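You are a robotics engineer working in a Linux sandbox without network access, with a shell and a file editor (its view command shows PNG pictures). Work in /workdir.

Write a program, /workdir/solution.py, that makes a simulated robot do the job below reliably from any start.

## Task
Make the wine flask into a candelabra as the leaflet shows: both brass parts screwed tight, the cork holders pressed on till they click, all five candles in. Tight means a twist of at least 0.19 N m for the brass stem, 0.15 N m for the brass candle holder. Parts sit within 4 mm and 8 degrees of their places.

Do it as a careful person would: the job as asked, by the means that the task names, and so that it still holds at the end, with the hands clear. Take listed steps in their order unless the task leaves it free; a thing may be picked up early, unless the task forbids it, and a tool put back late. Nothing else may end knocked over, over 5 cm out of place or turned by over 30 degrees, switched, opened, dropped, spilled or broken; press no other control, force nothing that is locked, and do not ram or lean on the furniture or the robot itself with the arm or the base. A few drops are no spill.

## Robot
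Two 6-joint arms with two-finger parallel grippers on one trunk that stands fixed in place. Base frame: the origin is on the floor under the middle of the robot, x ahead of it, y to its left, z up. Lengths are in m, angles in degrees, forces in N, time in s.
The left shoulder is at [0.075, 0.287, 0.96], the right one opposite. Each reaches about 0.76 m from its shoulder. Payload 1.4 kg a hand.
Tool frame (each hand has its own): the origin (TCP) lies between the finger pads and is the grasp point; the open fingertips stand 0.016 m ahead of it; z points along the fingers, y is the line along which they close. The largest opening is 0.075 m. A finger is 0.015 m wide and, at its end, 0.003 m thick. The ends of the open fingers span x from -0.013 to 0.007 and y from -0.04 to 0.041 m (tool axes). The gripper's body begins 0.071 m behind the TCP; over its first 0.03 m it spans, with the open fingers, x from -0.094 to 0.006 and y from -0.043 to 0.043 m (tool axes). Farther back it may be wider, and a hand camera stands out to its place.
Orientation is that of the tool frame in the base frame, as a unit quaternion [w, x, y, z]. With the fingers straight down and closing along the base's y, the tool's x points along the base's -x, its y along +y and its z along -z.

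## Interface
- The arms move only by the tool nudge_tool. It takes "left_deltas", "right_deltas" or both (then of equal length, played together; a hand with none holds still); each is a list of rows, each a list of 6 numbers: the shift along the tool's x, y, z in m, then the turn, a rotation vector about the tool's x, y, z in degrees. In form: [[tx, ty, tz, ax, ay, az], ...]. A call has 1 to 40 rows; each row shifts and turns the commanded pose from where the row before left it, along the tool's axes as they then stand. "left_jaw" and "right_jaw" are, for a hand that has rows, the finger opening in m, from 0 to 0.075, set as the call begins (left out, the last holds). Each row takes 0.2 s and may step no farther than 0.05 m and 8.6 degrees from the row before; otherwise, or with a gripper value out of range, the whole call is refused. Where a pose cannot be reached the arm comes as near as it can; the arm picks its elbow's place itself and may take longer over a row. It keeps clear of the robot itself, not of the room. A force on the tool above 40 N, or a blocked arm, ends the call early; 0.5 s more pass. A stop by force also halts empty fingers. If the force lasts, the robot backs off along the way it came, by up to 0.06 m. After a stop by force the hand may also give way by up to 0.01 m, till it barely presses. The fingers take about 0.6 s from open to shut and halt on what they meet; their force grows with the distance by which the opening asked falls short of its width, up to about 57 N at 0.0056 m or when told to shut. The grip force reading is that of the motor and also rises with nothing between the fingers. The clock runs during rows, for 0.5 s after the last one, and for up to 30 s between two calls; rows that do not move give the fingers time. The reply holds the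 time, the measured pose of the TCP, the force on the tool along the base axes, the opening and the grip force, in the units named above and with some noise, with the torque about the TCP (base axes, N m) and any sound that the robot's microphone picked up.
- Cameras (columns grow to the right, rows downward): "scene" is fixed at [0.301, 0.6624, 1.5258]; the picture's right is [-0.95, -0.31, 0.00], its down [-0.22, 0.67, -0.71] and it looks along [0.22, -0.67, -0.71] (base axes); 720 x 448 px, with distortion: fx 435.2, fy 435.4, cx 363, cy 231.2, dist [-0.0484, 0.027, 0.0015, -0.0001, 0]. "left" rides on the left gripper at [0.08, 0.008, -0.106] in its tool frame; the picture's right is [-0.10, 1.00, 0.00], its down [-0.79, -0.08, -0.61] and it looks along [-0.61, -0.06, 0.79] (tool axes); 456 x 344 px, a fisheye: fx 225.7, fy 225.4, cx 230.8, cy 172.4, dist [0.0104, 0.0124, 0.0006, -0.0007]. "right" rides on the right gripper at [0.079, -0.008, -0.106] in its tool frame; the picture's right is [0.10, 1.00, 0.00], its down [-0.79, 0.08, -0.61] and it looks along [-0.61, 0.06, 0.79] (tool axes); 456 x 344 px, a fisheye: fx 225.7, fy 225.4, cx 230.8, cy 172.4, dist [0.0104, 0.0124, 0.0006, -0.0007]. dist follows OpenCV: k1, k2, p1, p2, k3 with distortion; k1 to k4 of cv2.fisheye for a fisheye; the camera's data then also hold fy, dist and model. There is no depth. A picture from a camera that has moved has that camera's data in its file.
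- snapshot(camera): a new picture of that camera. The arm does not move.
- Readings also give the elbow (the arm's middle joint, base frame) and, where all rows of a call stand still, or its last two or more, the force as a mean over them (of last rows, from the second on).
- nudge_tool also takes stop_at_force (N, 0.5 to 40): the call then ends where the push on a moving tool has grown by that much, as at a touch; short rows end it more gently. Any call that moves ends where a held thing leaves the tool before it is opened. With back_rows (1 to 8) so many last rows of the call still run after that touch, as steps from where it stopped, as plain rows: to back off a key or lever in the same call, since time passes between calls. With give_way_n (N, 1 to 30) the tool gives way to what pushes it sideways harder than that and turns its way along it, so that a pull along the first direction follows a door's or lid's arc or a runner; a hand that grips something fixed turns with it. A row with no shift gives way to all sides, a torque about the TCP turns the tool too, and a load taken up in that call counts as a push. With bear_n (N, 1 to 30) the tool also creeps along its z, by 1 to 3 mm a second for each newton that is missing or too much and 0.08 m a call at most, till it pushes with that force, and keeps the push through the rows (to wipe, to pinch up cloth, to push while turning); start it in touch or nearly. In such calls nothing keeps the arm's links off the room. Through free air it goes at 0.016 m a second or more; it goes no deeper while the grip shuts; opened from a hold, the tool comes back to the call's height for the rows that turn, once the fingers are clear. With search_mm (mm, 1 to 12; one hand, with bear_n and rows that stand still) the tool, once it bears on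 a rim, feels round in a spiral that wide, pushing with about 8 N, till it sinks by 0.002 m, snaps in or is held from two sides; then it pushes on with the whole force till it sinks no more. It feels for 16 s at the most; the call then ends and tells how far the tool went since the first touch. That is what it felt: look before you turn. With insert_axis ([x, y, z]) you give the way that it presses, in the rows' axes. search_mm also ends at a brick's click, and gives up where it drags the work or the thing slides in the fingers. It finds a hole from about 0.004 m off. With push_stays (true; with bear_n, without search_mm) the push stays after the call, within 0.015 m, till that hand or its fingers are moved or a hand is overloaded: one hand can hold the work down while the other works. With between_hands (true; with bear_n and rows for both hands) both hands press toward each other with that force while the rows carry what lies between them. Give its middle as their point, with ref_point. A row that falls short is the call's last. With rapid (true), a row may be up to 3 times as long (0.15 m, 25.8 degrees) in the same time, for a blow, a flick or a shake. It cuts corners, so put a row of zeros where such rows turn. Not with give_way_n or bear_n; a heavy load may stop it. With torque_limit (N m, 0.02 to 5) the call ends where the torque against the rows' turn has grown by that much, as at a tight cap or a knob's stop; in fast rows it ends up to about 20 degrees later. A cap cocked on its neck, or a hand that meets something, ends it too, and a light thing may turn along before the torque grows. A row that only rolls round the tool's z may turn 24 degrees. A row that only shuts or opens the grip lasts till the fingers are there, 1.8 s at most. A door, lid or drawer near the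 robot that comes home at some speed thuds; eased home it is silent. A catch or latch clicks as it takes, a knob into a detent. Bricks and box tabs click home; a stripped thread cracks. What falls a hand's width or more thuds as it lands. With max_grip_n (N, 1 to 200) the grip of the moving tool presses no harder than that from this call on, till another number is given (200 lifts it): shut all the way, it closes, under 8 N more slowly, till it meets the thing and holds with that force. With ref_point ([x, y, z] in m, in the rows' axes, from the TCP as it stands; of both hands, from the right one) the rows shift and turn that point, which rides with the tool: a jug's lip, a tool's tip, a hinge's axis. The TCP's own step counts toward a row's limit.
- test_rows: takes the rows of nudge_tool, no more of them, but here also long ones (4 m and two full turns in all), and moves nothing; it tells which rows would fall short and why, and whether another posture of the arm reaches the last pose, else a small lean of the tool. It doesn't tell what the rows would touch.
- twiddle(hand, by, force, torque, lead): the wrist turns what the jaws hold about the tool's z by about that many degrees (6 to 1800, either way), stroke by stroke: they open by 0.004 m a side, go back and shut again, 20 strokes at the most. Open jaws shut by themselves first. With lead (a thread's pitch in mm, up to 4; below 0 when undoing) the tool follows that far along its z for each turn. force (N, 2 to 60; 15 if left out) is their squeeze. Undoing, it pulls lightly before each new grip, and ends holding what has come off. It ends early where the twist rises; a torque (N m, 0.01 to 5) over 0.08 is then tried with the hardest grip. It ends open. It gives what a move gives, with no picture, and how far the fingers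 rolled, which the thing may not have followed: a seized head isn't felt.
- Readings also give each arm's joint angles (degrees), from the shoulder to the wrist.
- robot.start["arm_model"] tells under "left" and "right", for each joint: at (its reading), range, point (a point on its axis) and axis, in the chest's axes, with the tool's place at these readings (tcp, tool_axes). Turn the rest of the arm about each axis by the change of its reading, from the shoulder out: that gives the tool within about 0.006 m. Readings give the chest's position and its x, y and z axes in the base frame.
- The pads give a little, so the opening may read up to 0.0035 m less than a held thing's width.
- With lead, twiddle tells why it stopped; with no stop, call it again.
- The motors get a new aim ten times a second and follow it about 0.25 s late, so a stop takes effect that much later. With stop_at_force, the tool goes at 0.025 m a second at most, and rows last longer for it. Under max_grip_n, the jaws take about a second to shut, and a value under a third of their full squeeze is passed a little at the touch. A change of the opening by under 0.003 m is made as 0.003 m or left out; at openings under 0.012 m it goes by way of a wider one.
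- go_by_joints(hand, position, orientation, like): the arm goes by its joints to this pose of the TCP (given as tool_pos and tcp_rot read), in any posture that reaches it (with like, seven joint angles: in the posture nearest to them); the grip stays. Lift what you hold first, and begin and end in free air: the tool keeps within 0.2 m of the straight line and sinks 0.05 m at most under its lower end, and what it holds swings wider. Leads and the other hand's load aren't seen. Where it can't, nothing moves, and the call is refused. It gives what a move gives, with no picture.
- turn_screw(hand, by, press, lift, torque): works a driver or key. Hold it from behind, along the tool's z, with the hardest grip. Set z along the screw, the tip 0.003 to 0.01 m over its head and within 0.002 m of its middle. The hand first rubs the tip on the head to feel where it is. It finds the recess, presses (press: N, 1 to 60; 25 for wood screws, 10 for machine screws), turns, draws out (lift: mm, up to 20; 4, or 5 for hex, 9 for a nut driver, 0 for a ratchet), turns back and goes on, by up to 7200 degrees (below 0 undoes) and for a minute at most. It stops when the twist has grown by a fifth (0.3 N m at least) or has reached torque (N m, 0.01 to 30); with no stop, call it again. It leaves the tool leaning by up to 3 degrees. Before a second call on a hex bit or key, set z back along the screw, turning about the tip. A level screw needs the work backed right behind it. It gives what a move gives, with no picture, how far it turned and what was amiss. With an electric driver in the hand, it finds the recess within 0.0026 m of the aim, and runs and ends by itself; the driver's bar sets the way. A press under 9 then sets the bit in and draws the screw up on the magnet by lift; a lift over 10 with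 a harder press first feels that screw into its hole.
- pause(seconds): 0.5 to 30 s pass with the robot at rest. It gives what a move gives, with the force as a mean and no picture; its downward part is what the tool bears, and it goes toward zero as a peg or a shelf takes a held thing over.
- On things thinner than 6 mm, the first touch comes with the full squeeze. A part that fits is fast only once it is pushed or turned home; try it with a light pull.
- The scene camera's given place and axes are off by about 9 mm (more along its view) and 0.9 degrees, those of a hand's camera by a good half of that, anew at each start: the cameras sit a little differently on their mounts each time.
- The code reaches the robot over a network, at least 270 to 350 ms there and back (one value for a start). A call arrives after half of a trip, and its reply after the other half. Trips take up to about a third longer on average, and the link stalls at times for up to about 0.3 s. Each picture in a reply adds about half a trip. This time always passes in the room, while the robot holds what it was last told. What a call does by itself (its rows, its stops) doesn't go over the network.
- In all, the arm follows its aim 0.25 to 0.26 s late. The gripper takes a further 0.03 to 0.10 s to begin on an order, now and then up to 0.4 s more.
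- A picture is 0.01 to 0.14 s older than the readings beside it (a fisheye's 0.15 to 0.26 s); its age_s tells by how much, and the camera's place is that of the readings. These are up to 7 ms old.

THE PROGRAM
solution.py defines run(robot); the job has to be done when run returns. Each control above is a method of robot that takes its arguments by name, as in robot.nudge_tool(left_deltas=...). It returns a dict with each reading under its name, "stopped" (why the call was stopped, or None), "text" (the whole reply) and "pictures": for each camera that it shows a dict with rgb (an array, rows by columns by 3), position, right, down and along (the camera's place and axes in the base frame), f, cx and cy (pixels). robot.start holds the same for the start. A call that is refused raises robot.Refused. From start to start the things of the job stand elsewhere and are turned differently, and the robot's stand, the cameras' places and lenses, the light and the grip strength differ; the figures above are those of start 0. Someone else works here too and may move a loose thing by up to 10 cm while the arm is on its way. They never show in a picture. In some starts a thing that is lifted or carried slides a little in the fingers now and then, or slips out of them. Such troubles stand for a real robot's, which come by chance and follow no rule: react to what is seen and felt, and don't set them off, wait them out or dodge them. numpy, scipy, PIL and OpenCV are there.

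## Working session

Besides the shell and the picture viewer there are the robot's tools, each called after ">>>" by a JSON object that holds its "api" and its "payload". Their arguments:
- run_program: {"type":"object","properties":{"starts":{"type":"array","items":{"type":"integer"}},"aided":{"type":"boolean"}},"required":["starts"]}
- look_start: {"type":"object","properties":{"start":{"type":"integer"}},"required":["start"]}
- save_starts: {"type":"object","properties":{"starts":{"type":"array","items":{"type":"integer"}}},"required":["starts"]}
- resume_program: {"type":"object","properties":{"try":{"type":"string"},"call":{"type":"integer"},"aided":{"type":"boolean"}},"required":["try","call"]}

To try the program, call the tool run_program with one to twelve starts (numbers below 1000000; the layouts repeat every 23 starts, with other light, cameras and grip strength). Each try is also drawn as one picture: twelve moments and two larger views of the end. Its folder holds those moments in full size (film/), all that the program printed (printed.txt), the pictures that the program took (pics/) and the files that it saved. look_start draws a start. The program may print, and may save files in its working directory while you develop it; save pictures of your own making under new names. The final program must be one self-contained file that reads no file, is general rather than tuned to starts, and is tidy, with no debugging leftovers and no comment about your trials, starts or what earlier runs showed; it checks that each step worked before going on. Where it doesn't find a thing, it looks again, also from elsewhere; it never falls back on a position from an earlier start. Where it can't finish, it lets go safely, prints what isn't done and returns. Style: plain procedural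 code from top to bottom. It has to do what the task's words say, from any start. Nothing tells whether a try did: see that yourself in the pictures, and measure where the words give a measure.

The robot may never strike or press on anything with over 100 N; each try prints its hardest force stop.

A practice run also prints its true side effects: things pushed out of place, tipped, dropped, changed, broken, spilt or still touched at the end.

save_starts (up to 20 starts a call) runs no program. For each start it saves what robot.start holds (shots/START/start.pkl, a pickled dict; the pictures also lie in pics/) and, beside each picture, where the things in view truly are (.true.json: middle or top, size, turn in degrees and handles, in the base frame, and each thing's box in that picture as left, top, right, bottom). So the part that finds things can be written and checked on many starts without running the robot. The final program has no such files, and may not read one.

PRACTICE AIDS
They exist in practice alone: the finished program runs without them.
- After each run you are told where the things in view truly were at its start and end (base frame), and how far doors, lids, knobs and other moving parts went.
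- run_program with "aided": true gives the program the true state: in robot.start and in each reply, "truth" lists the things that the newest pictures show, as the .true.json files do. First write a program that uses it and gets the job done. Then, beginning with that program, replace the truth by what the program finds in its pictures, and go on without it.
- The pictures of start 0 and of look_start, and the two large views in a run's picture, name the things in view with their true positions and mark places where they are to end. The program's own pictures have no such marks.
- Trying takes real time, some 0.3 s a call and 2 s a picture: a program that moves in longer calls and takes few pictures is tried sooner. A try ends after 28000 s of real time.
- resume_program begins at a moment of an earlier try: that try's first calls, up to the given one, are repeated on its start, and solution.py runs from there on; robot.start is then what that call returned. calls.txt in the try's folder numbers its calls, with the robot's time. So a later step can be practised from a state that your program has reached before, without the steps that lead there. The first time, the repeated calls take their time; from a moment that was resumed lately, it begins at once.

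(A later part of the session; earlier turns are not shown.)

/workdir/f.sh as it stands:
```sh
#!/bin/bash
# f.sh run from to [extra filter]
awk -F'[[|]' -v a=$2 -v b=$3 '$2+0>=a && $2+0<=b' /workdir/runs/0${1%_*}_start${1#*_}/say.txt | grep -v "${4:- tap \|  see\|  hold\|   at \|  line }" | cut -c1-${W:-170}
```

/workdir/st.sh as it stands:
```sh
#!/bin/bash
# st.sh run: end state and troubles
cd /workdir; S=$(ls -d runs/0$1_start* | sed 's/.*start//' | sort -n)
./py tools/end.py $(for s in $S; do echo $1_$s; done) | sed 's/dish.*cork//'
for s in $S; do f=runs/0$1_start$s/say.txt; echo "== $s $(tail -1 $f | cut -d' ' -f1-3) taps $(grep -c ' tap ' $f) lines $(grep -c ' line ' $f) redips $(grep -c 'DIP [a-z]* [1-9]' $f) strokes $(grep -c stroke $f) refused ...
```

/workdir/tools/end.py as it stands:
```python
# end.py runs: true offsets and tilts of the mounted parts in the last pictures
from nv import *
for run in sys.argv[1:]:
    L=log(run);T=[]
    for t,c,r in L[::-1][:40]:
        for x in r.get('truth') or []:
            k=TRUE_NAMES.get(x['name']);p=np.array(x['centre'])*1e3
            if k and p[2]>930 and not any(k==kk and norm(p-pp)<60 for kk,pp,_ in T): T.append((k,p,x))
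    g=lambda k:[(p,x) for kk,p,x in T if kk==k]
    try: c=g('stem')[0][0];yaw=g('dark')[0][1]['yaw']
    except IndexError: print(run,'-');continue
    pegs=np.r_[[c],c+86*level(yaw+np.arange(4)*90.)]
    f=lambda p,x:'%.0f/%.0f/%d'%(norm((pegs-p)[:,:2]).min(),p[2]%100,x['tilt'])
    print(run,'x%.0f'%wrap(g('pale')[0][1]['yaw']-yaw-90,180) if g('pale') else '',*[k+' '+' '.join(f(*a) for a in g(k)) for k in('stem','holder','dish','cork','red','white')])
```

>>> {"api": "run_program", "payload": {"starts": [207,208,209,210,211,212,213,214,215,216,217,218], "aided": true}}

```text
start 207: the program ran to its end; ended at 2853 s after 1436 calls; force stops 0; side effects: none; picture: runs/046_start207/film.png
truly, at the start (base frame, m): copper drip pan middle [0.374, -0.107, 0.745], turned -138.0 degrees; wooden bead middle [0.416, 0.035, 0.752], turned 34.0 degrees; dark arm middle [0.676, 0.232, 0.753], turned 75.0 degrees; pale arm middle [0.478, 0.315, 0.753], turned -13.0 degrees; tin drip dish middle [0.434, 0.115, 0.744], turned -112.0 degrees; red candle middle [0.588, -0.328, 0.787], turned -126.0 degrees; tin drip dish middle [0.565, 0.098, 0.744], turned -101.0 degrees; red candle middle [0.567, -0.357, 0.787], turned -126.0 degrees; tin drip dish middle [0.507, -0.015, 0.744], turned 17.0 degrees; red candle middle [0.545, -0.386, 0.787], turned -126.0 degrees; tin drip dish middle [0.522, 0.201, 0.744], turned 104.0 degrees; red candle middle [0.524, -0.415, 0.787], turned -126.0 degrees; tin drip dish middle [0.46, -0.09, 0.744], turned 11.0 degrees; white candle middle [0.503, -0.444, 0.787], turned -126.0 degrees; brass stem middle [0.401, -0.23, 0.758], turned -12.0 degrees; brass candle holder middle [0.571, 0.027, 0.754], turned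 -132.0 degrees
truly, at the end (base frame, m): copper drip pan middle [0.374, 0.006, 0.951], turned -132.0 degrees; wooden bead middle [0.374, 0.006, 0.982], turned 23.0 degrees; dark arm middle [0.375, 0.006, 0.969], turned 84.0 degrees; pale arm middle [0.375, 0.007, 0.969], turned -6.0 degrees; tin drip dish middle [0.291, 0.015, 0.975], turned -123.0 degrees; red candle middle [0.291, 0.016, 1.03], turned -49.0 degrees; tin drip dish middle [0.384, 0.09, 0.975], turned -125.0 degrees; red candle middle [0.46, -0.001, 1.03], turned -75.0 degrees; tin drip dish middle [0.375, 0.006, 0.999], turned -1.0 degrees; red candle middle [0.384, 0.091, 1.03], turned -39.0 degrees; tin drip dish middle [0.46, -0.001, 0.975], turned 92.0 degrees; red candle middle [0.367, -0.078, 1.03], turned -64.0 degrees; tin drip dish middle [0.367, -0.078, 0.975], turned 18.0 degrees; white candle middle [0.375, 0.006, 1.054], turned -44.0 degrees; brass stem middle [0.375, 0.006, 0.965], turned 29.0 degrees; brass candle holder middle [0.375, 0.006, 1.011], turned -175.0 degrees
The candelabra is complete.
calls 1436 steps left 0

start 208: the program ran to its end; ended at 2757 s after 1463 calls; force stops 0; side effects: none; picture: runs/046_start208/film.png
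truly, at the start (base frame, m): copper drip pan middle [0.545, -0.048, 0.745], turned 90.0 degrees; wooden bead middle [0.461, 0.108, 0.752], turned 103.0 degrees; dark arm middle [0.305, 0.485, 0.753], turned 175.0 degrees; pale arm middle [0.382, 0.259, 0.753], turned 81.0 degrees; tin drip dish middle [0.283, 0.382, 0.744], turned -84.0 degrees; red candle middle [0.541, -0.267, 0.787], turned -78.0 degrees; tin drip dish middle [0.291, 0.193, 0.744], turned 93.0 degrees; red candle middle [0.548, -0.302, 0.787], turned -78.0 degrees; tin drip dish middle [0.225, 0.193, 0.744], turned -1.0 degrees; red candle middle [0.556, -0.337, 0.787], turned -78.0 degrees; tin drip dish middle [0.478, 0.183, 0.744], turned 167.0 degrees; red candle middle [0.563, -0.373, 0.787], turned -78.0 degrees; tin drip dish middle [0.232, 0.108, 0.744], turned -26.0 degrees; white candle middle [0.57, -0.408, 0.787], turned -78.0 degrees; brass stem middle [0.3, 0.065, 0.758], turned 109.0 degrees; brass candle holder middle [0.395, -0.478, 0.754], turned 169.0 degrees
truly, at the end (base frame, m): copper drip pan middle [0.416, 0.001, 0.951], turned 80.0 degrees; wooden bead middle [0.415, 0.0, 0.982], turned 89.0 degrees; dark arm middle [0.416, 0.0, 0.969], turned 89.0 degrees; pale arm middle [0.416, 0.0, 0.969], turned -1.0 degrees; tin drip dish middle [0.418, 0.085, 0.975], turned 156.0 degrees; red candle middle [0.503, -0.001, 1.03], turned -40.0 degrees; tin drip dish middle [0.501, -0.002, 0.975], turned 133.0 degrees; red candle middle [0.417, 0.085, 1.03], turned -24.0 degrees; tin drip dish middle [0.331, 0.002, 0.975], turned 61.0 degrees; red candle middle [0.416, -0.084, 1.03], turned -30.0 degrees; tin drip dish middle [0.415, 0.0, 0.999], turned 139.0 degrees;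 red candle middle [0.332, 0.003, 1.03], turned -10.0 degrees; tin drip dish middle [0.414, -0.085, 0.975], turned -45.0 degrees; white candle middle [0.415, 0.0, 1.054], turned -30.0 degrees; brass stem middle [0.415, 0.0, 0.965], turned 40.0 degrees; brass candle holder middle [0.415, 0.0, 1.011], turned -120.0 degrees
The candelabra is complete.
calls 1463 steps left 0

start 209: the program ran to its end; ended at 2613 s after 1354 calls; force stops 0; side effects: none; picture: runs/046_start209/film.png
truly, at the start (base frame, m): copper drip pan middle [0.475, 0.193, 0.745], turned 46.0 degrees; wooden bead middle [0.379, 0.327, 0.752], turned -3.0 degrees; dark arm middle [0.615, 0.25, 0.753], turned 87.0 degrees; pale arm middle [0.55, 0.266, 0.753], turned -93.0 degrees; tin drip dish middle [0.616, -0.011, 0.744], turned -179.0 degrees; red candle middle [0.592, -0.226, 0.787], turned -108.0 degrees; tin drip dish middle [0.384, -0.004, 0.744], turned -141.0 degrees; red candle middle [0.581, -0.26, 0.787], turned -108.0 degrees; tin drip dish middle [0.365, 0.403, 0.744], turned 138.0 degrees; red candle middle [0.569, -0.294, 0.787], turned -108.0 degrees; tin drip dish middle [0.552, 0.409, 0.744], turned 108.0 degrees; red candle middle [0.558, -0.328, 0.787], turned -108.0 degrees; tin drip dish middle [0.483, 0.089, 0.744], turned -40.0 degrees; white candle middle [0.546, -0.362, 0.787], turned -108.0 degrees; brass stem middle [0.455, 0.344, 0.758], turned 83.0 degrees; cork candle holder middle [0.486, -0.432, 0.754], turned 129.0 degrees
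truly, at the end (base frame, m): copper drip pan middle [0.404, 0.024, 0.951], turned -15.0 degrees; wooden bead middle [0.404, 0.024, 0.982], turned -93.0 degrees; dark arm middle [0.404, 0.025, 0.969], turned 61.0 degrees; pale arm middle [0.404, 0.025, 0.969], turned 151.0 degrees; tin drip dish middle [0.363, -0.049, 0.975], turned -172.0 degrees; red candle middle [0.365, -0.049, 1.03], turned -70.0 degrees; tin drip dish middle [0.444, 0.1, 0.975], turned -148.0 degrees; red candle middle [0.329, 0.066, 1.03], turned -46.0 degrees; tin drip dish middle [0.478, -0.016, 0.975], turned 66.0 degrees; red candle middle [0.479, -0.016, 1.03], turned -72.0 degrees; tin drip dish middle [0.405, 0.024, 0.999], turned 6.0 degrees; red candle middle [0.445, 0.1, 1.03], turned -46.0 degrees; tin drip dish middle [0.329, 0.065, 0.975], turned 6.0 degrees; white candle middle [0.404, 0.024, 1.054], turned -51.0 degrees; brass stem middle [0.404, 0.024, 0.965], turned -104.0 degrees; brass candle holder middle [0.404, 0.024, 1.011], turned -64.0 degrees
The candelabra is complete.
calls 1354 steps left 0

start 210: the program ran to its end; ended at 2873 s after 1488 calls; force stops 0; side effects: none; picture: runs/046_start210/film.png
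truly, at the start (base frame, m): copper drip pan middle [0.627, 0.11, 0.745], turned -133.0 degrees; wooden bead middle [0.314, 0.143, 0.752], turned 3.0 degrees; dark arm middle [0.429, 0.387, 0.753], turned -7.0 degrees; pale arm middle [0.426, 0.162, 0.753], turned 89.0 degrees; tin drip dish middle [0.358, 0.269, 0.744], turned 82.0 degrees; red candle middle [0.458, -0.242, 0.787], turned -73.0 degrees; tin drip dish middle [0.622, 0.396, 0.744], turned -29.0 degrees; red candle middle [0.469, -0.277, 0.787], turned -73.0 degrees; tin drip dish middle [0.287, 0.247, 0.744], turned 151.0 degrees; red candle middle [0.479, -0.311, 0.787], turned -73.0 degrees; tin drip dish middle [0.242, 0.338, 0.744], turned -126.0 degrees; red candle middle [0.49, -0.345, 0.787], turned -73.0 degrees; tin drip dish middle [0.317, 0.064, 0.744], turned 103.0 degrees; white candle middle [0.5, -0.38, 0.787], turned -73.0 degrees; brass stem middle [0.337, -0.231, 0.758], turned 70.0 degrees; brass candle holder middle [0.315, -0.074, 0.754], turned -104.0 degrees
truly, at the end (base frame, m): copper drip pan middle [0.413, -0.011, 0.951], turned -162.0 degrees; wooden bead middle [0.413, -0.01, 0.982], turned 19.0 degrees; dark arm middle [0.413, -0.01, 0.969], turned -89.0 degrees; pale arm middle [0.414, -0.011, 0.969], turned -179.0 degrees; tin drip dish middle [0.412, 0.075, 0.975], turned 56.0 degrees; red candle middle [0.412, 0.075, 1.03], turned -29.0 degrees; tin drip dish middle [0.413, -0.011, 0.999], turned -87.0 degrees; red candle middle [0.499, -0.009, 1.03], turned -44.0 degrees; tin drip dish middle [0.415, -0.095, 0.975], turned 163.0 degrees; red candle middle [0.415, -0.095, 1.03], turned -30.0 degrees; tin drip dish middle [0.329, -0.012, 0.975], turned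 -50.0 degrees; red candle middle [0.329, -0.011, 1.03], turned -5.0 degrees; tin drip dish middle [0.499, -0.009, 0.975], turned 127.0 degrees; white candle middle [0.413, -0.01, 1.054], turned -30.0 degrees; brass stem middle [0.413, -0.01, 0.965], turned 34.0 degrees; brass candle holder middle [0.413, -0.01, 1.011], turned -69.0 degrees
The candelabra is complete.
calls 1488 steps left 0

start 211: the program ran to its end; ended at 2681 s after 1378 calls; force stops 0; side effects: none; picture: runs/046_start211/film.png
truly, at the start (base frame, m): copper drip pan middle [0.243, -0.053, 0.745], turned -60.0 degrees; wooden bead middle [0.516, 0.137, 0.752], turned 57.0 degrees; dark arm middle [0.438, 0.359, 0.753], turned -174.0 degrees; pale arm middle [0.427, 0.177, 0.753], turned -90.0 degrees; tin drip dish middle [0.344, 0.241, 0.744], turned -113.0 degrees; red candle middle [0.564, -0.317, 0.787], turned -109.0 degrees; tin drip dish middle [0.301, 0.065, 0.744], turned 125.0 degrees; red candle middle [0.552, -0.351, 0.787], turned -109.0 degrees; tin drip dish middle [0.281, 0.162, 0.744], turned -100.0 degrees; red candle middle [0.54, -0.385, 0.787], turned -109.0 degrees; tin drip dish middle [0.377, 0.125, 0.744], turned -179.0 degrees; red candle middle [0.529, -0.419, 0.787], turned -109.0 degrees; tin drip dish middle [0.261, 0.341, 0.744], turned -96.0 degrees; white candle middle [0.517, -0.453, 0.787], turned -109.0 degrees; brass stem middle [0.551, -0.201, 0.758], turned 54.0 degrees; brass candle holder middle [0.406, -0.267, 0.754], turned -50.0 degrees
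truly, at the end (base frame, m): copper drip pan middle [0.381, -0.019, 0.951], turned -10.0 degrees; wooden bead middle [0.38, -0.019, 0.982], turned 12.0 degrees; dark arm middle [0.381, -0.02, 0.969], turned 68.0 degrees; pale arm middle [0.381, -0.02, 0.969], turned -22.0 degrees; tin drip dish middle [0.412, 0.059, 0.975], turned -127.0 degrees; red candle middle [0.302, 0.011, 1.03], turned -46.0 degrees; tin drip dish middle [0.38, -0.02, 0.999], turned 117.0 degrees; red candle middle [0.46, -0.051, 1.03], turned -66.0 degrees; tin drip dish middle [0.349, -0.099, 0.975], turned -105.0 degrees; red candle middle [0.412, 0.06, 1.03], turned -36.0 degrees; tin drip dish middle [0.46, -0.052, 0.975], turned -169.0 degrees; red candle middle [0.35, -0.099, 1.03], turned -45.0 degrees; tin drip dish middle [0.302, 0.011, 0.975], turned 118.0 degrees; white candle middle [0.38, -0.019, 1.054], turned -41.0 degrees; brass stem middle [0.38, -0.019, 0.965], turned 46.0 degrees; brass candle holder middle [0.38, -0.019, 1.011], turned -44.0 degrees
The candelabra is complete.
calls 1378 steps left 0

start 212: the program ran to its end; ended at 3098 s after 1519 calls; force stops 0; side effects: none; picture: runs/046_start212/film.png
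truly, at the start (base frame, m): copper drip pan middle [0.353, 0.166, 0.745], turned -1.0 degrees; wooden bead middle [0.273, 0.033, 0.752], turned 114.0 degrees; dark arm middle [0.493, 0.103, 0.753], turned 96.0 degrees; pale arm middle [0.43, 0.111, 0.753], turned 96.0 degrees; tin drip dish middle [0.343, 0.066, 0.744], turned 25.0 degrees; red candle middle [0.445, -0.383, 0.787], turned -102.0 degrees; tin drip dish middle [0.342, 0.254, 0.744], turned -74.0 degrees; red candle middle [0.437, -0.419, 0.787], turned -102.0 degrees; tin drip dish middle [0.362, -0.039, 0.744], turned 49.0 degrees; red candle middle [0.43, -0.454, 0.787], turned -102.0 degrees; tin drip dish middle [0.261, -0.092, 0.744], turned 130.0 degrees; red candle middle [0.422, -0.489, 0.787], turned -102.0 degrees; tin drip dish middle [0.24, 0.156, 0.744], turned -168.0 degrees; white candle middle [0.414, -0.524, 0.787], turned -102.0 degrees; brass stem middle [0.223, 0.245, 0.758], turned -105.0 degrees; brass candle holder middle [0.332, -0.461, 0.754], turned -108.0 degrees
truly, at the end (base frame, m): copper drip pan middle [0.396, -0.025, 0.951], turned -19.0 degrees; wooden bead middle [0.396, -0.025, 0.982], turned 150.0 degrees; dark arm middle [0.396, -0.025, 0.969], turned 88.0 degrees; pale arm middle [0.396, -0.025, 0.969], turned -2.0 degrees; tin drip dish middle [0.399, 0.06, 0.975], turned 24.0 degrees; red candle middle [0.483, -0.026, 1.03], turned -39.0 degrees; tin drip dish middle [0.394, -0.11, 0.975], turned -97.0 degrees; red candle middle [0.399, 0.061, 1.03], turned -25.0 degrees; tin drip dish middle [0.396, -0.025, 0.999], turned 80.0 degrees; red candle middle [0.395, -0.11, 1.03], turned -34.0 degrees; tin drip dish middle [0.482, -0.027, 0.975], turned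 69.0 degrees; red candle middle [0.312, -0.021, 1.03], turned 0.0 degrees; tin drip dish middle [0.311, -0.022, 0.975], turned -114.0 degrees; white candle middle [0.396, -0.025, 1.054], turned -35.0 degrees; brass stem middle [0.396, -0.025, 0.965], turned -128.0 degrees; brass candle holder middle [0.396, -0.025, 1.011], turned -23.0 degrees
The candelabra is complete.
calls 1519 steps left 0

start 213: the program ran to its end; ended at 2778 s after 1432 calls; force stops 0; side effects: none; picture: runs/046_start213/film.png
truly, at the start (base frame, m): copper drip pan middle [0.672, -0.015, 0.745], turned -143.0 degrees; wooden bead middle [0.617, 0.164, 0.752], turned 39.0 degrees; dark arm middle [0.672, 0.178, 0.753], turned 85.0 degrees; pale arm middle [0.538, 0.084, 0.753], turned -74.0 degrees; tin drip dish middle [0.354, 0.014, 0.744], turned -45.0 degrees; red candle middle [0.583, -0.329, 0.787], turned -120.0 degrees; tin drip dish middle [0.4, 0.138, 0.744], turned -43.0 degrees; red candle middle [0.566, -0.36, 0.787], turned -120.0 degrees; tin drip dish middle [0.341, 0.329, 0.744], turned 105.0 degrees; red candle middle [0.548, -0.391, 0.787], turned -120.0 degrees; tin drip dish middle [0.445, 0.013, 0.744], turned 130.0 degrees; red candle middle [0.53, -0.422, 0.787], turned -120.0 degrees; tin drip dish middle [0.431, 0.249, 0.744], turned -73.0 degrees; white candle middle [0.512, -0.454, 0.787], turned -120.0 degrees; brass stem middle [0.398, -0.099, 0.758], turned 52.0 degrees; brass candle holder middle [0.634, -0.571, 0.754], turned -69.0 degrees
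truly, at the end (base frame, m): copper drip pan middle [0.397, -0.01, 0.951], turned 165.0 degrees; wooden bead middle [0.396, -0.009, 0.982], turned -8.0 degrees; dark arm middle [0.397, -0.01, 0.969], turned 80.0 degrees; pale arm middle [0.397, -0.01, 0.969], turned -10.0 degrees; tin drip dish middle [0.396, -0.01, 0.999], turned -53.0 degrees; red candle middle [0.481, -0.025, 1.03], turned -70.0 degrees; tin drip dish middle [0.382, -0.094, 0.975], turned -90.0 degrees; red candle middle [0.412, 0.074, 1.03], turned -45.0 degrees; tin drip dish middle [0.313, 0.005, 0.975], turned -2.0 degrees; red candle middle [0.313, 0.005, 1.03], turned -26.0 degrees; tin drip dish middle [0.48, -0.024, 0.975], turned 147.0 degrees; red candle middle [0.383, -0.093, 1.03], turned -60.0 degrees; tin drip dish middle [0.411, 0.074, 0.975], turned -110.0 degrees; white candle middle [0.397, -0.01, 1.054], turned -39.0 degrees; brass stem middle [0.397, -0.01, 0.965], turned 50.0 degrees; brass candle holder middle [0.397, -0.01, 1.011], turned -24.0 degrees
The candelabra is complete.
calls 1432 steps left 0

start 214: the program ran to its end; ended at 3070 s after 1477 calls; force stops 0; side effects: none; picture: runs/046_start214/film.png
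truly, at the start (base frame, m): copper drip pan middle [0.536, -0.083, 0.745], turned 103.0 degrees; wooden bead middle [0.486, -0.207, 0.752], turned 15.0 degrees; dark arm middle [0.564, 0.226, 0.753], turned -103.0 degrees; pale arm middle [0.323, 0.379, 0.753], turned 32.0 degrees; tin drip dish middle [0.323, 0.131, 0.744], turned 59.0 degrees; red candle middle [0.468, -0.279, 0.787], turned -127.0 degrees; tin drip dish middle [0.371, 0.226, 0.744], turned -52.0 degrees; red candle middle [0.446, -0.308, 0.787], turned -127.0 degrees; tin drip dish middle [0.274, 0.26, 0.744], turned -167.0 degrees; red candle middle [0.424, -0.337, 0.787], turned -127.0 degrees; tin drip dish middle [0.309, 0.046, 0.744], turned 125.0 degrees; red candle middle [0.403, -0.366, 0.787], turned -127.0 degrees; tin drip dish middle [0.235, 0.025, 0.744], turned 89.0 degrees; white candle middle [0.381, -0.394, 0.787], turned -127.0 degrees; brass stem middle [0.431, 0.035, 0.758], turned 114.0 degrees; brass candle holder middle [0.583, -0.226, 0.754], turned -171.0 degrees
truly, at the end (base frame, m): copper drip pan middle [0.394, -0.015, 0.951], turned 151.0 degrees; wooden bead middle [0.394, -0.015, 0.982], turned 21.0 degrees; dark arm middle [0.394, -0.015, 0.969], turned 82.0 degrees; pale arm middle [0.395, -0.015, 0.969], turned -8.0 degrees; tin drip dish middle [0.383, -0.099, 0.975], turned 38.0 degrees; red candle middle [0.383, -0.099, 1.03], turned -93.0 degrees; tin drip dish middle [0.407, 0.069, 0.975], turned -81.0 degrees; red candle middle [0.31, -0.003, 1.03], turned -64.0 degrees; tin drip dish middle [0.311, -0.004, 0.975], turned -142.0 degrees; red candle middle [0.479, -0.027, 1.03], turned -90.0 degrees; tin drip dish middle [0.394, -0.015, 0.999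], turned 136.0 degrees; red candle middle [0.407, 0.07, 1.03], turned -45.0 degrees; tin drip dish middle [0.479, -0.027, 0.975], turned 130.0 degrees; white candle middle [0.395, -0.015, 1.054], turned -60.0 degrees; brass stem middle [0.395, -0.015, 0.965], turned -4.0 degrees; brass candle holder middle [0.395, -0.015, 1.011], turned -146.0 degrees
The candelabra is complete.
calls 1477 steps left 0

start 215: the program ran to its end; ended at 2779 s after 1431 calls; force stops 0; side effects: none; picture: runs/046_start215/film.png
truly, at the start (base frame, m): copper drip pan middle [0.637, 0.025, 0.745], turned 1.0 degrees; wooden bead middle [0.306, 0.152, 0.752], turned 98.0 degrees; dark arm middle [0.42, 0.469, 0.753], turned -6.0 degrees; pale arm middle [0.557, 0.321, 0.753], turned -21.0 degrees; tin drip dish middle [0.402, 0.084, 0.744], turned 89.0 degrees; red candle middle [0.552, -0.302, 0.787], turned -130.0 degrees; tin drip dish middle [0.378, 0.216, 0.744], turned -8.0 degrees; red candle middle [0.529, -0.33, 0.787], turned -130.0 degrees; tin drip dish middle [0.371, 0.402, 0.744], turned -113.0 degrees; red candle middle [0.506, -0.357, 0.787], turned -130.0 degrees; tin drip dish middle [0.517, 0.195, 0.744], turned -81.0 degrees; red candle middle [0.483, -0.385, 0.787], turned -130.0 degrees; tin drip dish middle [0.377, 0.291, 0.744], turned -54.0 degrees; white candle middle [0.46, -0.412, 0.787], turned -130.0 degrees; brass stem middle [0.396, -0.02, 0.758], turned -48.0 degrees; brass candle holder middle [0.479, -0.164, 0.754], turned -65.0 degrees
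truly, at the end (base frame, m): copper drip pan middle [0.407, -0.034, 0.951], turned -22.0 degrees; wooden bead middle [0.406, -0.034, 0.982], turned 109.0 degrees; dark arm middle [0.407, -0.034, 0.969], turned -91.0 degrees; pale arm middle [0.407, -0.033, 0.969], turned -1.0 degrees; tin drip dish middle [0.322, -0.032, 0.975], turned 70.0 degrees; red candle middle [0.323, -0.031, 1.03], turned -70.0 degrees; tin drip dish middle [0.492, -0.035, 0.975], turned -2.0 degrees; red candle middle [0.409, -0.118, 1.03], turned -96.0 degrees; tin drip dish middle [0.408, 0.051, 0.975], turned 157.0 degrees; red candle middle [0.408, 0.052, 1.03], turned -75.0 degrees; tin drip dish middle [0.407, -0.035, 0.999], turned -109.0 degrees; red candle middle [0.492, -0.035, 1.03], turned -59.0 degrees; tin drip dish middle [0.405, -0.118, 0.975], turned -106.0 degrees; white candle middle [0.407, -0.034, 1.054], turned -59.0 degrees; brass stem middle [0.407, -0.034, 0.965], turned 64.0 degrees; brass candle holder middle [0.407, -0.034, 1.011], turned -73.0 degrees
The candelabra is complete.
calls 1431 steps left 0

start 216: the program ran to its end; ended at 2736 s after 1376 calls; force stops 0; side effects: none; picture: runs/046_start216/film.png
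truly, at the start (base frame, m): copper drip pan middle [0.457, 0.039, 0.745], turned -87.0 degrees; wooden bead middle [0.334, -0.048, 0.752], turned -40.0 degrees; dark arm middle [0.605, 0.222, 0.753], turned -93.0 degrees; pale arm middle [0.673, 0.126, 0.753], turned -95.0 degrees; tin drip dish middle [0.397, -0.13, 0.744], turned -41.0 degrees; red candle middle [0.633, -0.35, 0.787], turned -94.0 degrees; tin drip dish middle [0.345, 0.263, 0.744], turned -141.0 degrees; red candle middle [0.631, -0.386, 0.787], turned -94.0 degrees; tin drip dish middle [0.482, 0.322, 0.744], turned 84.0 degrees; red candle middle [0.628, -0.421, 0.787], turned -94.0 degrees; tin drip dish middle [0.327, 0.143, 0.744], turned -110.0 degrees; red candle middle [0.625, -0.457, 0.787], turned -94.0 degrees; tin drip dish middle [0.502, 0.118, 0.744], turned 79.0 degrees; white candle middle [0.623, -0.493, 0.787], turned -94.0 degrees; brass stem middle [0.453, 0.217, 0.758], turned -33.0 degrees; brass candle holder middle [0.465, -0.224, 0.754], turned 99.0 degrees
truly, at the end (base frame, m): copper drip pan middle [0.4, 0.014, 0.951], turned -87.0 degrees; wooden bead middle [0.4, 0.013, 0.982], turned -49.0 degrees; dark arm middle [0.4, 0.013, 0.969], turned 79.0 degrees; pale arm middle [0.4, 0.013, 0.969], turned 169.0 degrees; tin drip dish middle [0.383, -0.07, 0.975], turned -28.0 degrees; red candle middle [0.417, 0.096, 1.03], turned -27.0 degrees; tin drip dish middle [0.317, 0.029, 0.975], turned -145.0 degrees; red candle middle [0.484, -0.003, 1.03], turned -35.0 degrees; tin drip dish middle [0.4, 0.013, 0.999], turned 23.0 degrees; red candle middle [0.319, 0.031, 1.03], turned -16.0 degrees; tin drip dish middle [0.417, 0.096, 0.975], turned -104.0 degrees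; red candle middle [0.385, -0.07, 1.03], turned -35.0 degrees; tin drip dish middle [0.483, -0.004, 0.975], turned 97.0 degrees; white candle middle [0.4, 0.013, 1.054], turned -25.0 degrees; brass stem middle [0.4, 0.013, 0.965], turned -129.0 degrees; brass candle holder middle [0.4, 0.013, 1.011], turned 100.0 degrees
The candelabra is complete.
calls 1376 steps left 0

start 217: the program ran to its end; ended at 2690 s after 1372 calls; force stops 0; side effects: none; picture: runs/046_start217/film.png
truly, at the start (base frame, m): copper drip pan middle [0.293, -0.165, 0.745], turned -85.0 degrees; wooden bead middle [0.468, 0.296, 0.752], turned 123.0 degrees; dark arm middle [0.532, 0.154, 0.753], turned 106.0 degrees; pale arm middle [0.415, 0.287, 0.753], turned 96.0 degrees; tin drip dish middle [0.453, 0.119, 0.744], turned 165.0 degrees; red candle middle [0.503, -0.284, 0.787], turned -96.0 degrees; tin drip dish middle [0.373, 0.128, 0.744], turned 32.0 degrees; red candle middle [0.499, -0.32, 0.787], turned -96.0 degrees; tin drip dish middle [0.258, 0.266, 0.744], turned 111.0 degrees; red candle middle [0.496, -0.355, 0.787], turned -96.0 degrees; tin drip dish middle [0.346, 0.202, 0.744], turned 160.0 degrees; red candle middle [0.492, -0.391, 0.787], turned -96.0 degrees; tin drip dish middle [0.295, -0.015, 0.744], turned -89.0 degrees; white candle middle [0.488, -0.427, 0.787], turned -96.0 degrees; brass stem middle [0.608, -0.17, 0.758], turned 151.0 degrees; brass candle holder middle [0.518, -0.211, 0.754], turned 162.0 degrees
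truly, at the end (base frame, m): copper drip pan middle [0.403, -0.01, 0.951], turned -121.0 degrees; wooden bead middle [0.402, -0.01, 0.982], turned 63.0 degrees; dark arm middle [0.403, -0.01, 0.969], turned 80.0 degrees; pale arm middle [0.403, -0.011, 0.969], turned 170.0 degrees; tin drip dish middle [0.487, -0.025, 0.975], turned 177.0 degrees; red candle middle [0.487, -0.025, 1.03], turned -67.0 degrees; tin drip dish middle [0.417, 0.073, 0.975], turned 24.0 degrees; red candle middle [0.417, 0.074, 1.03], turned -41.0 degrees; tin drip dish middle [0.319, 0.004, 0.975], turned 174.0 degrees; red candle middle [0.32, 0.005, 1.03], turned -31.0 degrees; tin drip dish middle [0.388, -0.094, 0.975], turned 136.0 degrees; red candle middle [0.389, -0.094, 1.03], turned -41.0 degrees; tin drip dish middle [0.402, -0.01, 0.999], turned -126.0 degrees; white candle middle [0.402, -0.01, 1.054], turned -31.0 degrees; brass stem middle [0.402, -0.01, 0.965], turned 60.0 degrees; brass candle holder middle [0.402, -0.01, 1.011], turned 177.0 degrees
The candelabra is complete.
calls 1372 steps left 0

start 218: the program ran to its end; ended at 2724 s after 1391 calls; force stops 0; side effects: none; picture: runs/046_start218/film.png
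truly, at the start (base frame, m): copper drip pan middle [0.439, -0.258, 0.745], turned 86.0 degrees; wooden bead middle [0.329, -0.083, 0.752], turned 129.0 degrees; dark arm middle [0.562, 0.278, 0.753], turned -92.0 degrees; pale arm middle [0.486, 0.318, 0.753], turned 81.0 degrees; tin drip dish middle [0.279, 0.022, 0.744], turned -106.0 degrees; red candle middle [0.517, -0.375, 0.787], turned -77.0 degrees; red candle middle [0.525, -0.41, 0.787], turned -77.0 degrees; tin drip dish middle [0.391, 0.167, 0.744], turned -21.0 degrees; red candle middle [0.533, -0.445, 0.787], turned -77.0 degrees; tin drip dish middle [0.368, 0.298, 0.744], turned -49.0 degrees; red candle middle [0.541, -0.481, 0.787], turned -77.0 degrees; tin drip dish middle [0.357, -0.021, 0.744], turned 171.0 degrees; white candle middle [0.549, -0.516, 0.787], turned -77.0 degrees; brass stem middle [0.342, -0.18, 0.758], turned 144.0 degrees; brass candle holder middle [0.548, -0.211, 0.754], turned -117.0 degrees; cork candle holder middle [0.63, -0.287, 0.754], turned 118.0 degrees
truly, at the end (base frame, m): copper drip pan middle [0.401, 0.017, 0.951], turned 110.0 degrees; wooden bead middle [0.4, 0.017, 0.982], turned 101.0 degrees; dark arm middle [0.401, 0.017, 0.969], turned -114.0 degrees; pale arm middle [0.401, 0.018, 0.969], turned -24.0 degrees; tin drip dish middle [0.401, 0.017, 0.999], turned -107.0 degrees; red candle middle [0.436, 0.095, 1.03], turned -10.0 degrees; tin drip dish middle [0.366, -0.06, 0.975], turned -117.0 degrees; red candle middle [0.479, -0.017, 1.03], turned -10.0 degrees; tin drip dish middle [0.436, 0.095, 0.975], turned -29.0 degrees; red candle middle [0.324, 0.053, 1.03], turned 20.0 degrees; tin drip dish middle [0.323, 0.052, 0.975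], turned -97.0 degrees; red candle middle [0.366, -0.059, 1.03], turned -5.0 degrees; tin drip dish middle [0.478, -0.017, 0.975], turned -162.0 degrees; white candle middle [0.401, 0.018, 1.054], turned -20.0 degrees; brass stem middle [0.401, 0.018, 0.965], turned 12.0 degrees; brass candle holder middle [0.401, 0.018, 1.011], turned -109.0 degrees
The candelabra is complete.
calls 1391 steps left 0
```

```bash
cd /workdir && ./st.sh 46
```

```text
46_207 x0 stem 0/65/0 holder 0/11/0   red 2/30/1 2/30/1 1/30/0 2/30/1 white 0/54/0
46_208 x0 stem 0/65/0 holder 0/11/0   red 2/30/2 1/30/0 3/30/3 3/30/1 white 0/54/0
46_209 x0 stem 0/65/0 holder 0/11/0  1/87/0 red 3/30/3 0/30/1 2/30/1 1/30/0 white 0/54/0
46_210 x0 stem 0/65/0 holder 0/11/0   red 1/30/1 1/30/0 1/30/0 2/30/1 white 0/54/0
46_211 x0 stem 0/65/0 holder 0/11/0   red 3/30/0 0/30/1 1/30/1 2/30/1 white 0/54/0
46_212 x0 stem 0/65/0 holder 0/11/0   red 2/30/1 0/30/0 2/30/1 2/30/1 white 0/54/0
46_213 x0 stem 0/65/0 holder 0/11/0   red 1/30/0 1/30/0 1/30/0 2/30/2 white 0/54/0
46_214 x0 stem 0/65/0 holder 0/11/0   red 1/30/1 0/30/0 1/30/0 0/30/1 white 0/54/0
46_215 x0 stem 0/65/0 holder 0/11/0   red 2/30/1 4/30/3 1/30/1 1/30/0 white 0/54/0
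46_216 x0 stem 0/65/0 holder 0/11/0   red 2/30/0 1/30/1 4/30/3 2/30/3 white 0/54/0
46_217 x0 stem 0/65/0 holder 0/11/0   red 0/30/0 1/30/0 3/30/1 2/30/1 white 0/54/0
46_218 x0 stem 0/65/0 holder 0/11/0   red 2/30/0 1/30/0 2/30/1 2/30/1 white 0/54/0
== 207 [1436|438] real 4662.95 taps 163 lines 71 redips 0 strokes 21 refused 0
== 208 [1463|450] real 4624.79 taps 211 lines 80 redips 1 strokes 22 refused 0
== 209 [1354|422] real 4248.06 taps 147 lines 71 redips 2 strokes 21 refused 0
== 210 [1488|420] real 4935.54 taps 256 lines 73 redips 0 strokes 22 refused 0
[699|185] TROUBLE the drip dish is not where it was 
== 211 [1378|394] real 4586.22 taps 227 lines 65 redips 0 strokes 22 refused 0
== 212 [1519|447] real 4832.42 taps 203 lines 73 redips 1 strokes 22 refused 0
[213|59] TROUBLE the brass stem is not where it was put 
[264|64] TROUBLE the brass stem was not caught 
== 213 [1432|432] real 4527.47 taps 204 lines 73 redips 1 strokes 21 refused 0
== 214 [1477|446] real 4918.08 taps 152 lines 69 redips 2 strokes 22 refused 0
[508|154] TROUBLE the bead is not where it was 
[615|189] TROUBLE the right arm slip left the tool; the commanded pose is now th
== 215 [1431|402] real 4609.16 taps 242 lines 67 redips 0 strokes 21 refused 0
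[984|276] TROUBLE the cork holder cannot be got at 
[1000|278] TROUBLE the cork holder cannot be got at 
[1012|280] TROUBLE the cork holder cannot be got at 
[1025|282] TROUBLE the cork holder cannot be got at 
== 216 [1376|406] real 4368.64 taps 175 lines 59 redips 0 strokes 23 refused 0
[292|76] TROUBLE the dark arm is not where it was 
== 217 [1372|400] real 4757.80 taps 224 lines 70 redips 0 strokes 22 refused 0
== 218 [1391|407] real 4307.24 taps 198 lines 67 redips 1 strokes 21 refused 0
[788|214] TROUBLE the drip dish is not where it was 
```

```bash
cd /workdir && ls && ./st.sh 46 | tail -80
```

```text
b.sh
exp
f.sh
fin.py
old
par
pics
py
rp.sh
runs
shots
solution.py
src
st.sh
start0
tools
v
46_207 x0 stem 0/65/0 holder 0/11/0   red 2/30/1 2/30/1 1/30/0 2/30/1 white 0/54/0
46_208 x0 stem 0/65/0 holder 0/11/0   red 2/30/2 1/30/0 3/30/3 3/30/1 white 0/54/0
46_209 x0 stem 0/65/0 holder 0/11/0  1/87/0 red 3/30/3 0/30/1 2/30/1 1/30/0 white 0/54/0
46_210 x0 stem 0/65/0 holder 0/11/0   red 1/30/1 1/30/0 1/30/0 2/30/1 white 0/54/0
46_211 x0 stem 0/65/0 holder 0/11/0   red 3/30/0 0/30/1 1/30/1 2/30/1 white 0/54/0
46_212 x0 stem 0/65/0 holder 0/11/0   red 2/30/1 0/30/0 2/30/1 2/30/1 white 0/54/0
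46_213 x0 stem 0/65/0 holder 0/11/0   red 1/30/0 1/30/0 1/30/0 2/30/2 white 0/54/0
46_214 x0 stem 0/65/0 holder 0/11/0   red 1/30/1 0/30/0 1/30/0 0/30/1 white 0/54/0
46_215 x0 stem 0/65/0 holder 0/11/0   red 2/30/1 4/30/3 1/30/1 1/30/0 white 0/54/0
46_216 x0 stem 0/65/0 holder 0/11/0   red 2/30/0 1/30/1 4/30/3 2/30/3 white 0/54/0
46_217 x0 stem 0/65/0 holder 0/11/0   red 0/30/0 1/30/0 3/30/1 2/30/1 white 0/54/0
46_218 x0 stem 0/65/0 holder 0/11/0   red 2/30/0 1/30/0 2/30/1 2/30/1 white 0/54/0
== 207 [1436|438] real 4662.95 taps 163 lines 71 redips 0 strokes 21 refused 0
== 208 [1463|450] real 4624.79 taps 211 lines 80 redips 1 strokes 22 refused 0
== 209 [1354|422] real 4248.06 taps 147 lines 71 redips 2 strokes 21 refused 0
== 210 [1488|420] real 4935.54 taps 256 lines 73 redips 0 strokes 22 refused 0
[699|185] TROUBLE the drip dish is not where it was 
== 211 [1378|394] real 4586.22 taps 227 lines 65 redips 0 strokes 22 refused 0
== 212 [1519|447] real 4832.42 taps 203 lines 73 redips 1 strokes 22 refused 0
[213|59] TROUBLE the brass stem is not where it was put 
[264|64] TROUBLE the brass stem was not caught 
== 213 [1432|432] real 4527.47 taps 204 lines 73 redips 1 strokes 21 refused 0
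== 214 [1477|446] real 4918.08 taps 152 lines 69 redips 2 strokes 22 refused 0
[508|154] TROUBLE the bead is not where it was 
[615|189] TROUBLE the right arm slip left the tool; the commanded pose is now th
== 215 [1431|402] real 4609.16 taps 242 lines 67 redips 0 strokes 21 refused 0
[984|276] TROUBLE the cork holder cannot be got at 
[1000|278] TROUBLE the cork holder cannot be got at 
[1012|280] TROUBLE the cork holder cannot be got at 
[1025|282] TROUBLE the cork holder cannot be got at 
== 216 [1376|406] real 4368.64 taps 175 lines 59 redips 0 strokes 23 refused 0
[292|76] TROUBLE the dark arm is not where it was 
== 217 [1372|400] real 4757.80 taps 224 lines 70 redips 0 strokes 22 refused 0
== 218 [1391|407] real 4307.24 taps 198 lines 67 redips 1 strokes 21 refused 0
[788|214] TROUBLE the drip dish is not where it was 
```

```bash
cd /workdir && W=200 ./f.sh 46_215 940 1060 | head -150
```

```text
[951|265]   got 22.20 [ 0.  -0.4 -1.8]
[955|266]   watch left 4.95 250.00 True
[970|272]   wiggle [ 0.1  0.2 -3.6]
[973|274]   DIP cork 0 [ 0.2  0.4 -3.8] [-0.1  2.  -0.  -0.3 -0.  -0. ]
[978|274] TEXT ['heard: snap']
[978|274]   PRESS 10.50 1 [-0.4  0.2 -4.7]
[983|275]   ON cork l 0.77 1.00 0.79 True [ 0.  -0.1  2. ] 3.70
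[984|276]   ON cork r 0.60 0.97 0.95 False [-0.2 -0.3 -0.1] 3.80
[984|276] STEP press a cork holder onto a peg
[984|276] TROUBLE the cork holder cannot be got at 
[992|276]   watch right 5.61 301.00 True
[996|277]   watch right 3.80 212.00 True
[1000|278] TROUBLE the cork holder cannot be got at 
[1004|278]   watch right 5.61 274.00 True
[1008|279]   watch right 3.70 193.00 True
[1012|280] TROUBLE the cork holder cannot be got at 
[1016|280]   watch right 5.89 288.00 True
[1021|281]   watch right 3.75 196.00 True
[1025|282] TROUBLE the cork holder cannot be got at 
[1029|282]   watch right 5.65 291.00 True
[1033|283]   watch right 3.76 197.00 True
[1037|284] shift cork 36.76 40
[1037|284] fetch cork right [ 771. -180.  754.] pitch 58.00
[1057|287]   got 22.50 [-1.9 -0.4 -9.9]
[1059|288] put cork [ 530. -195.  740.]
```

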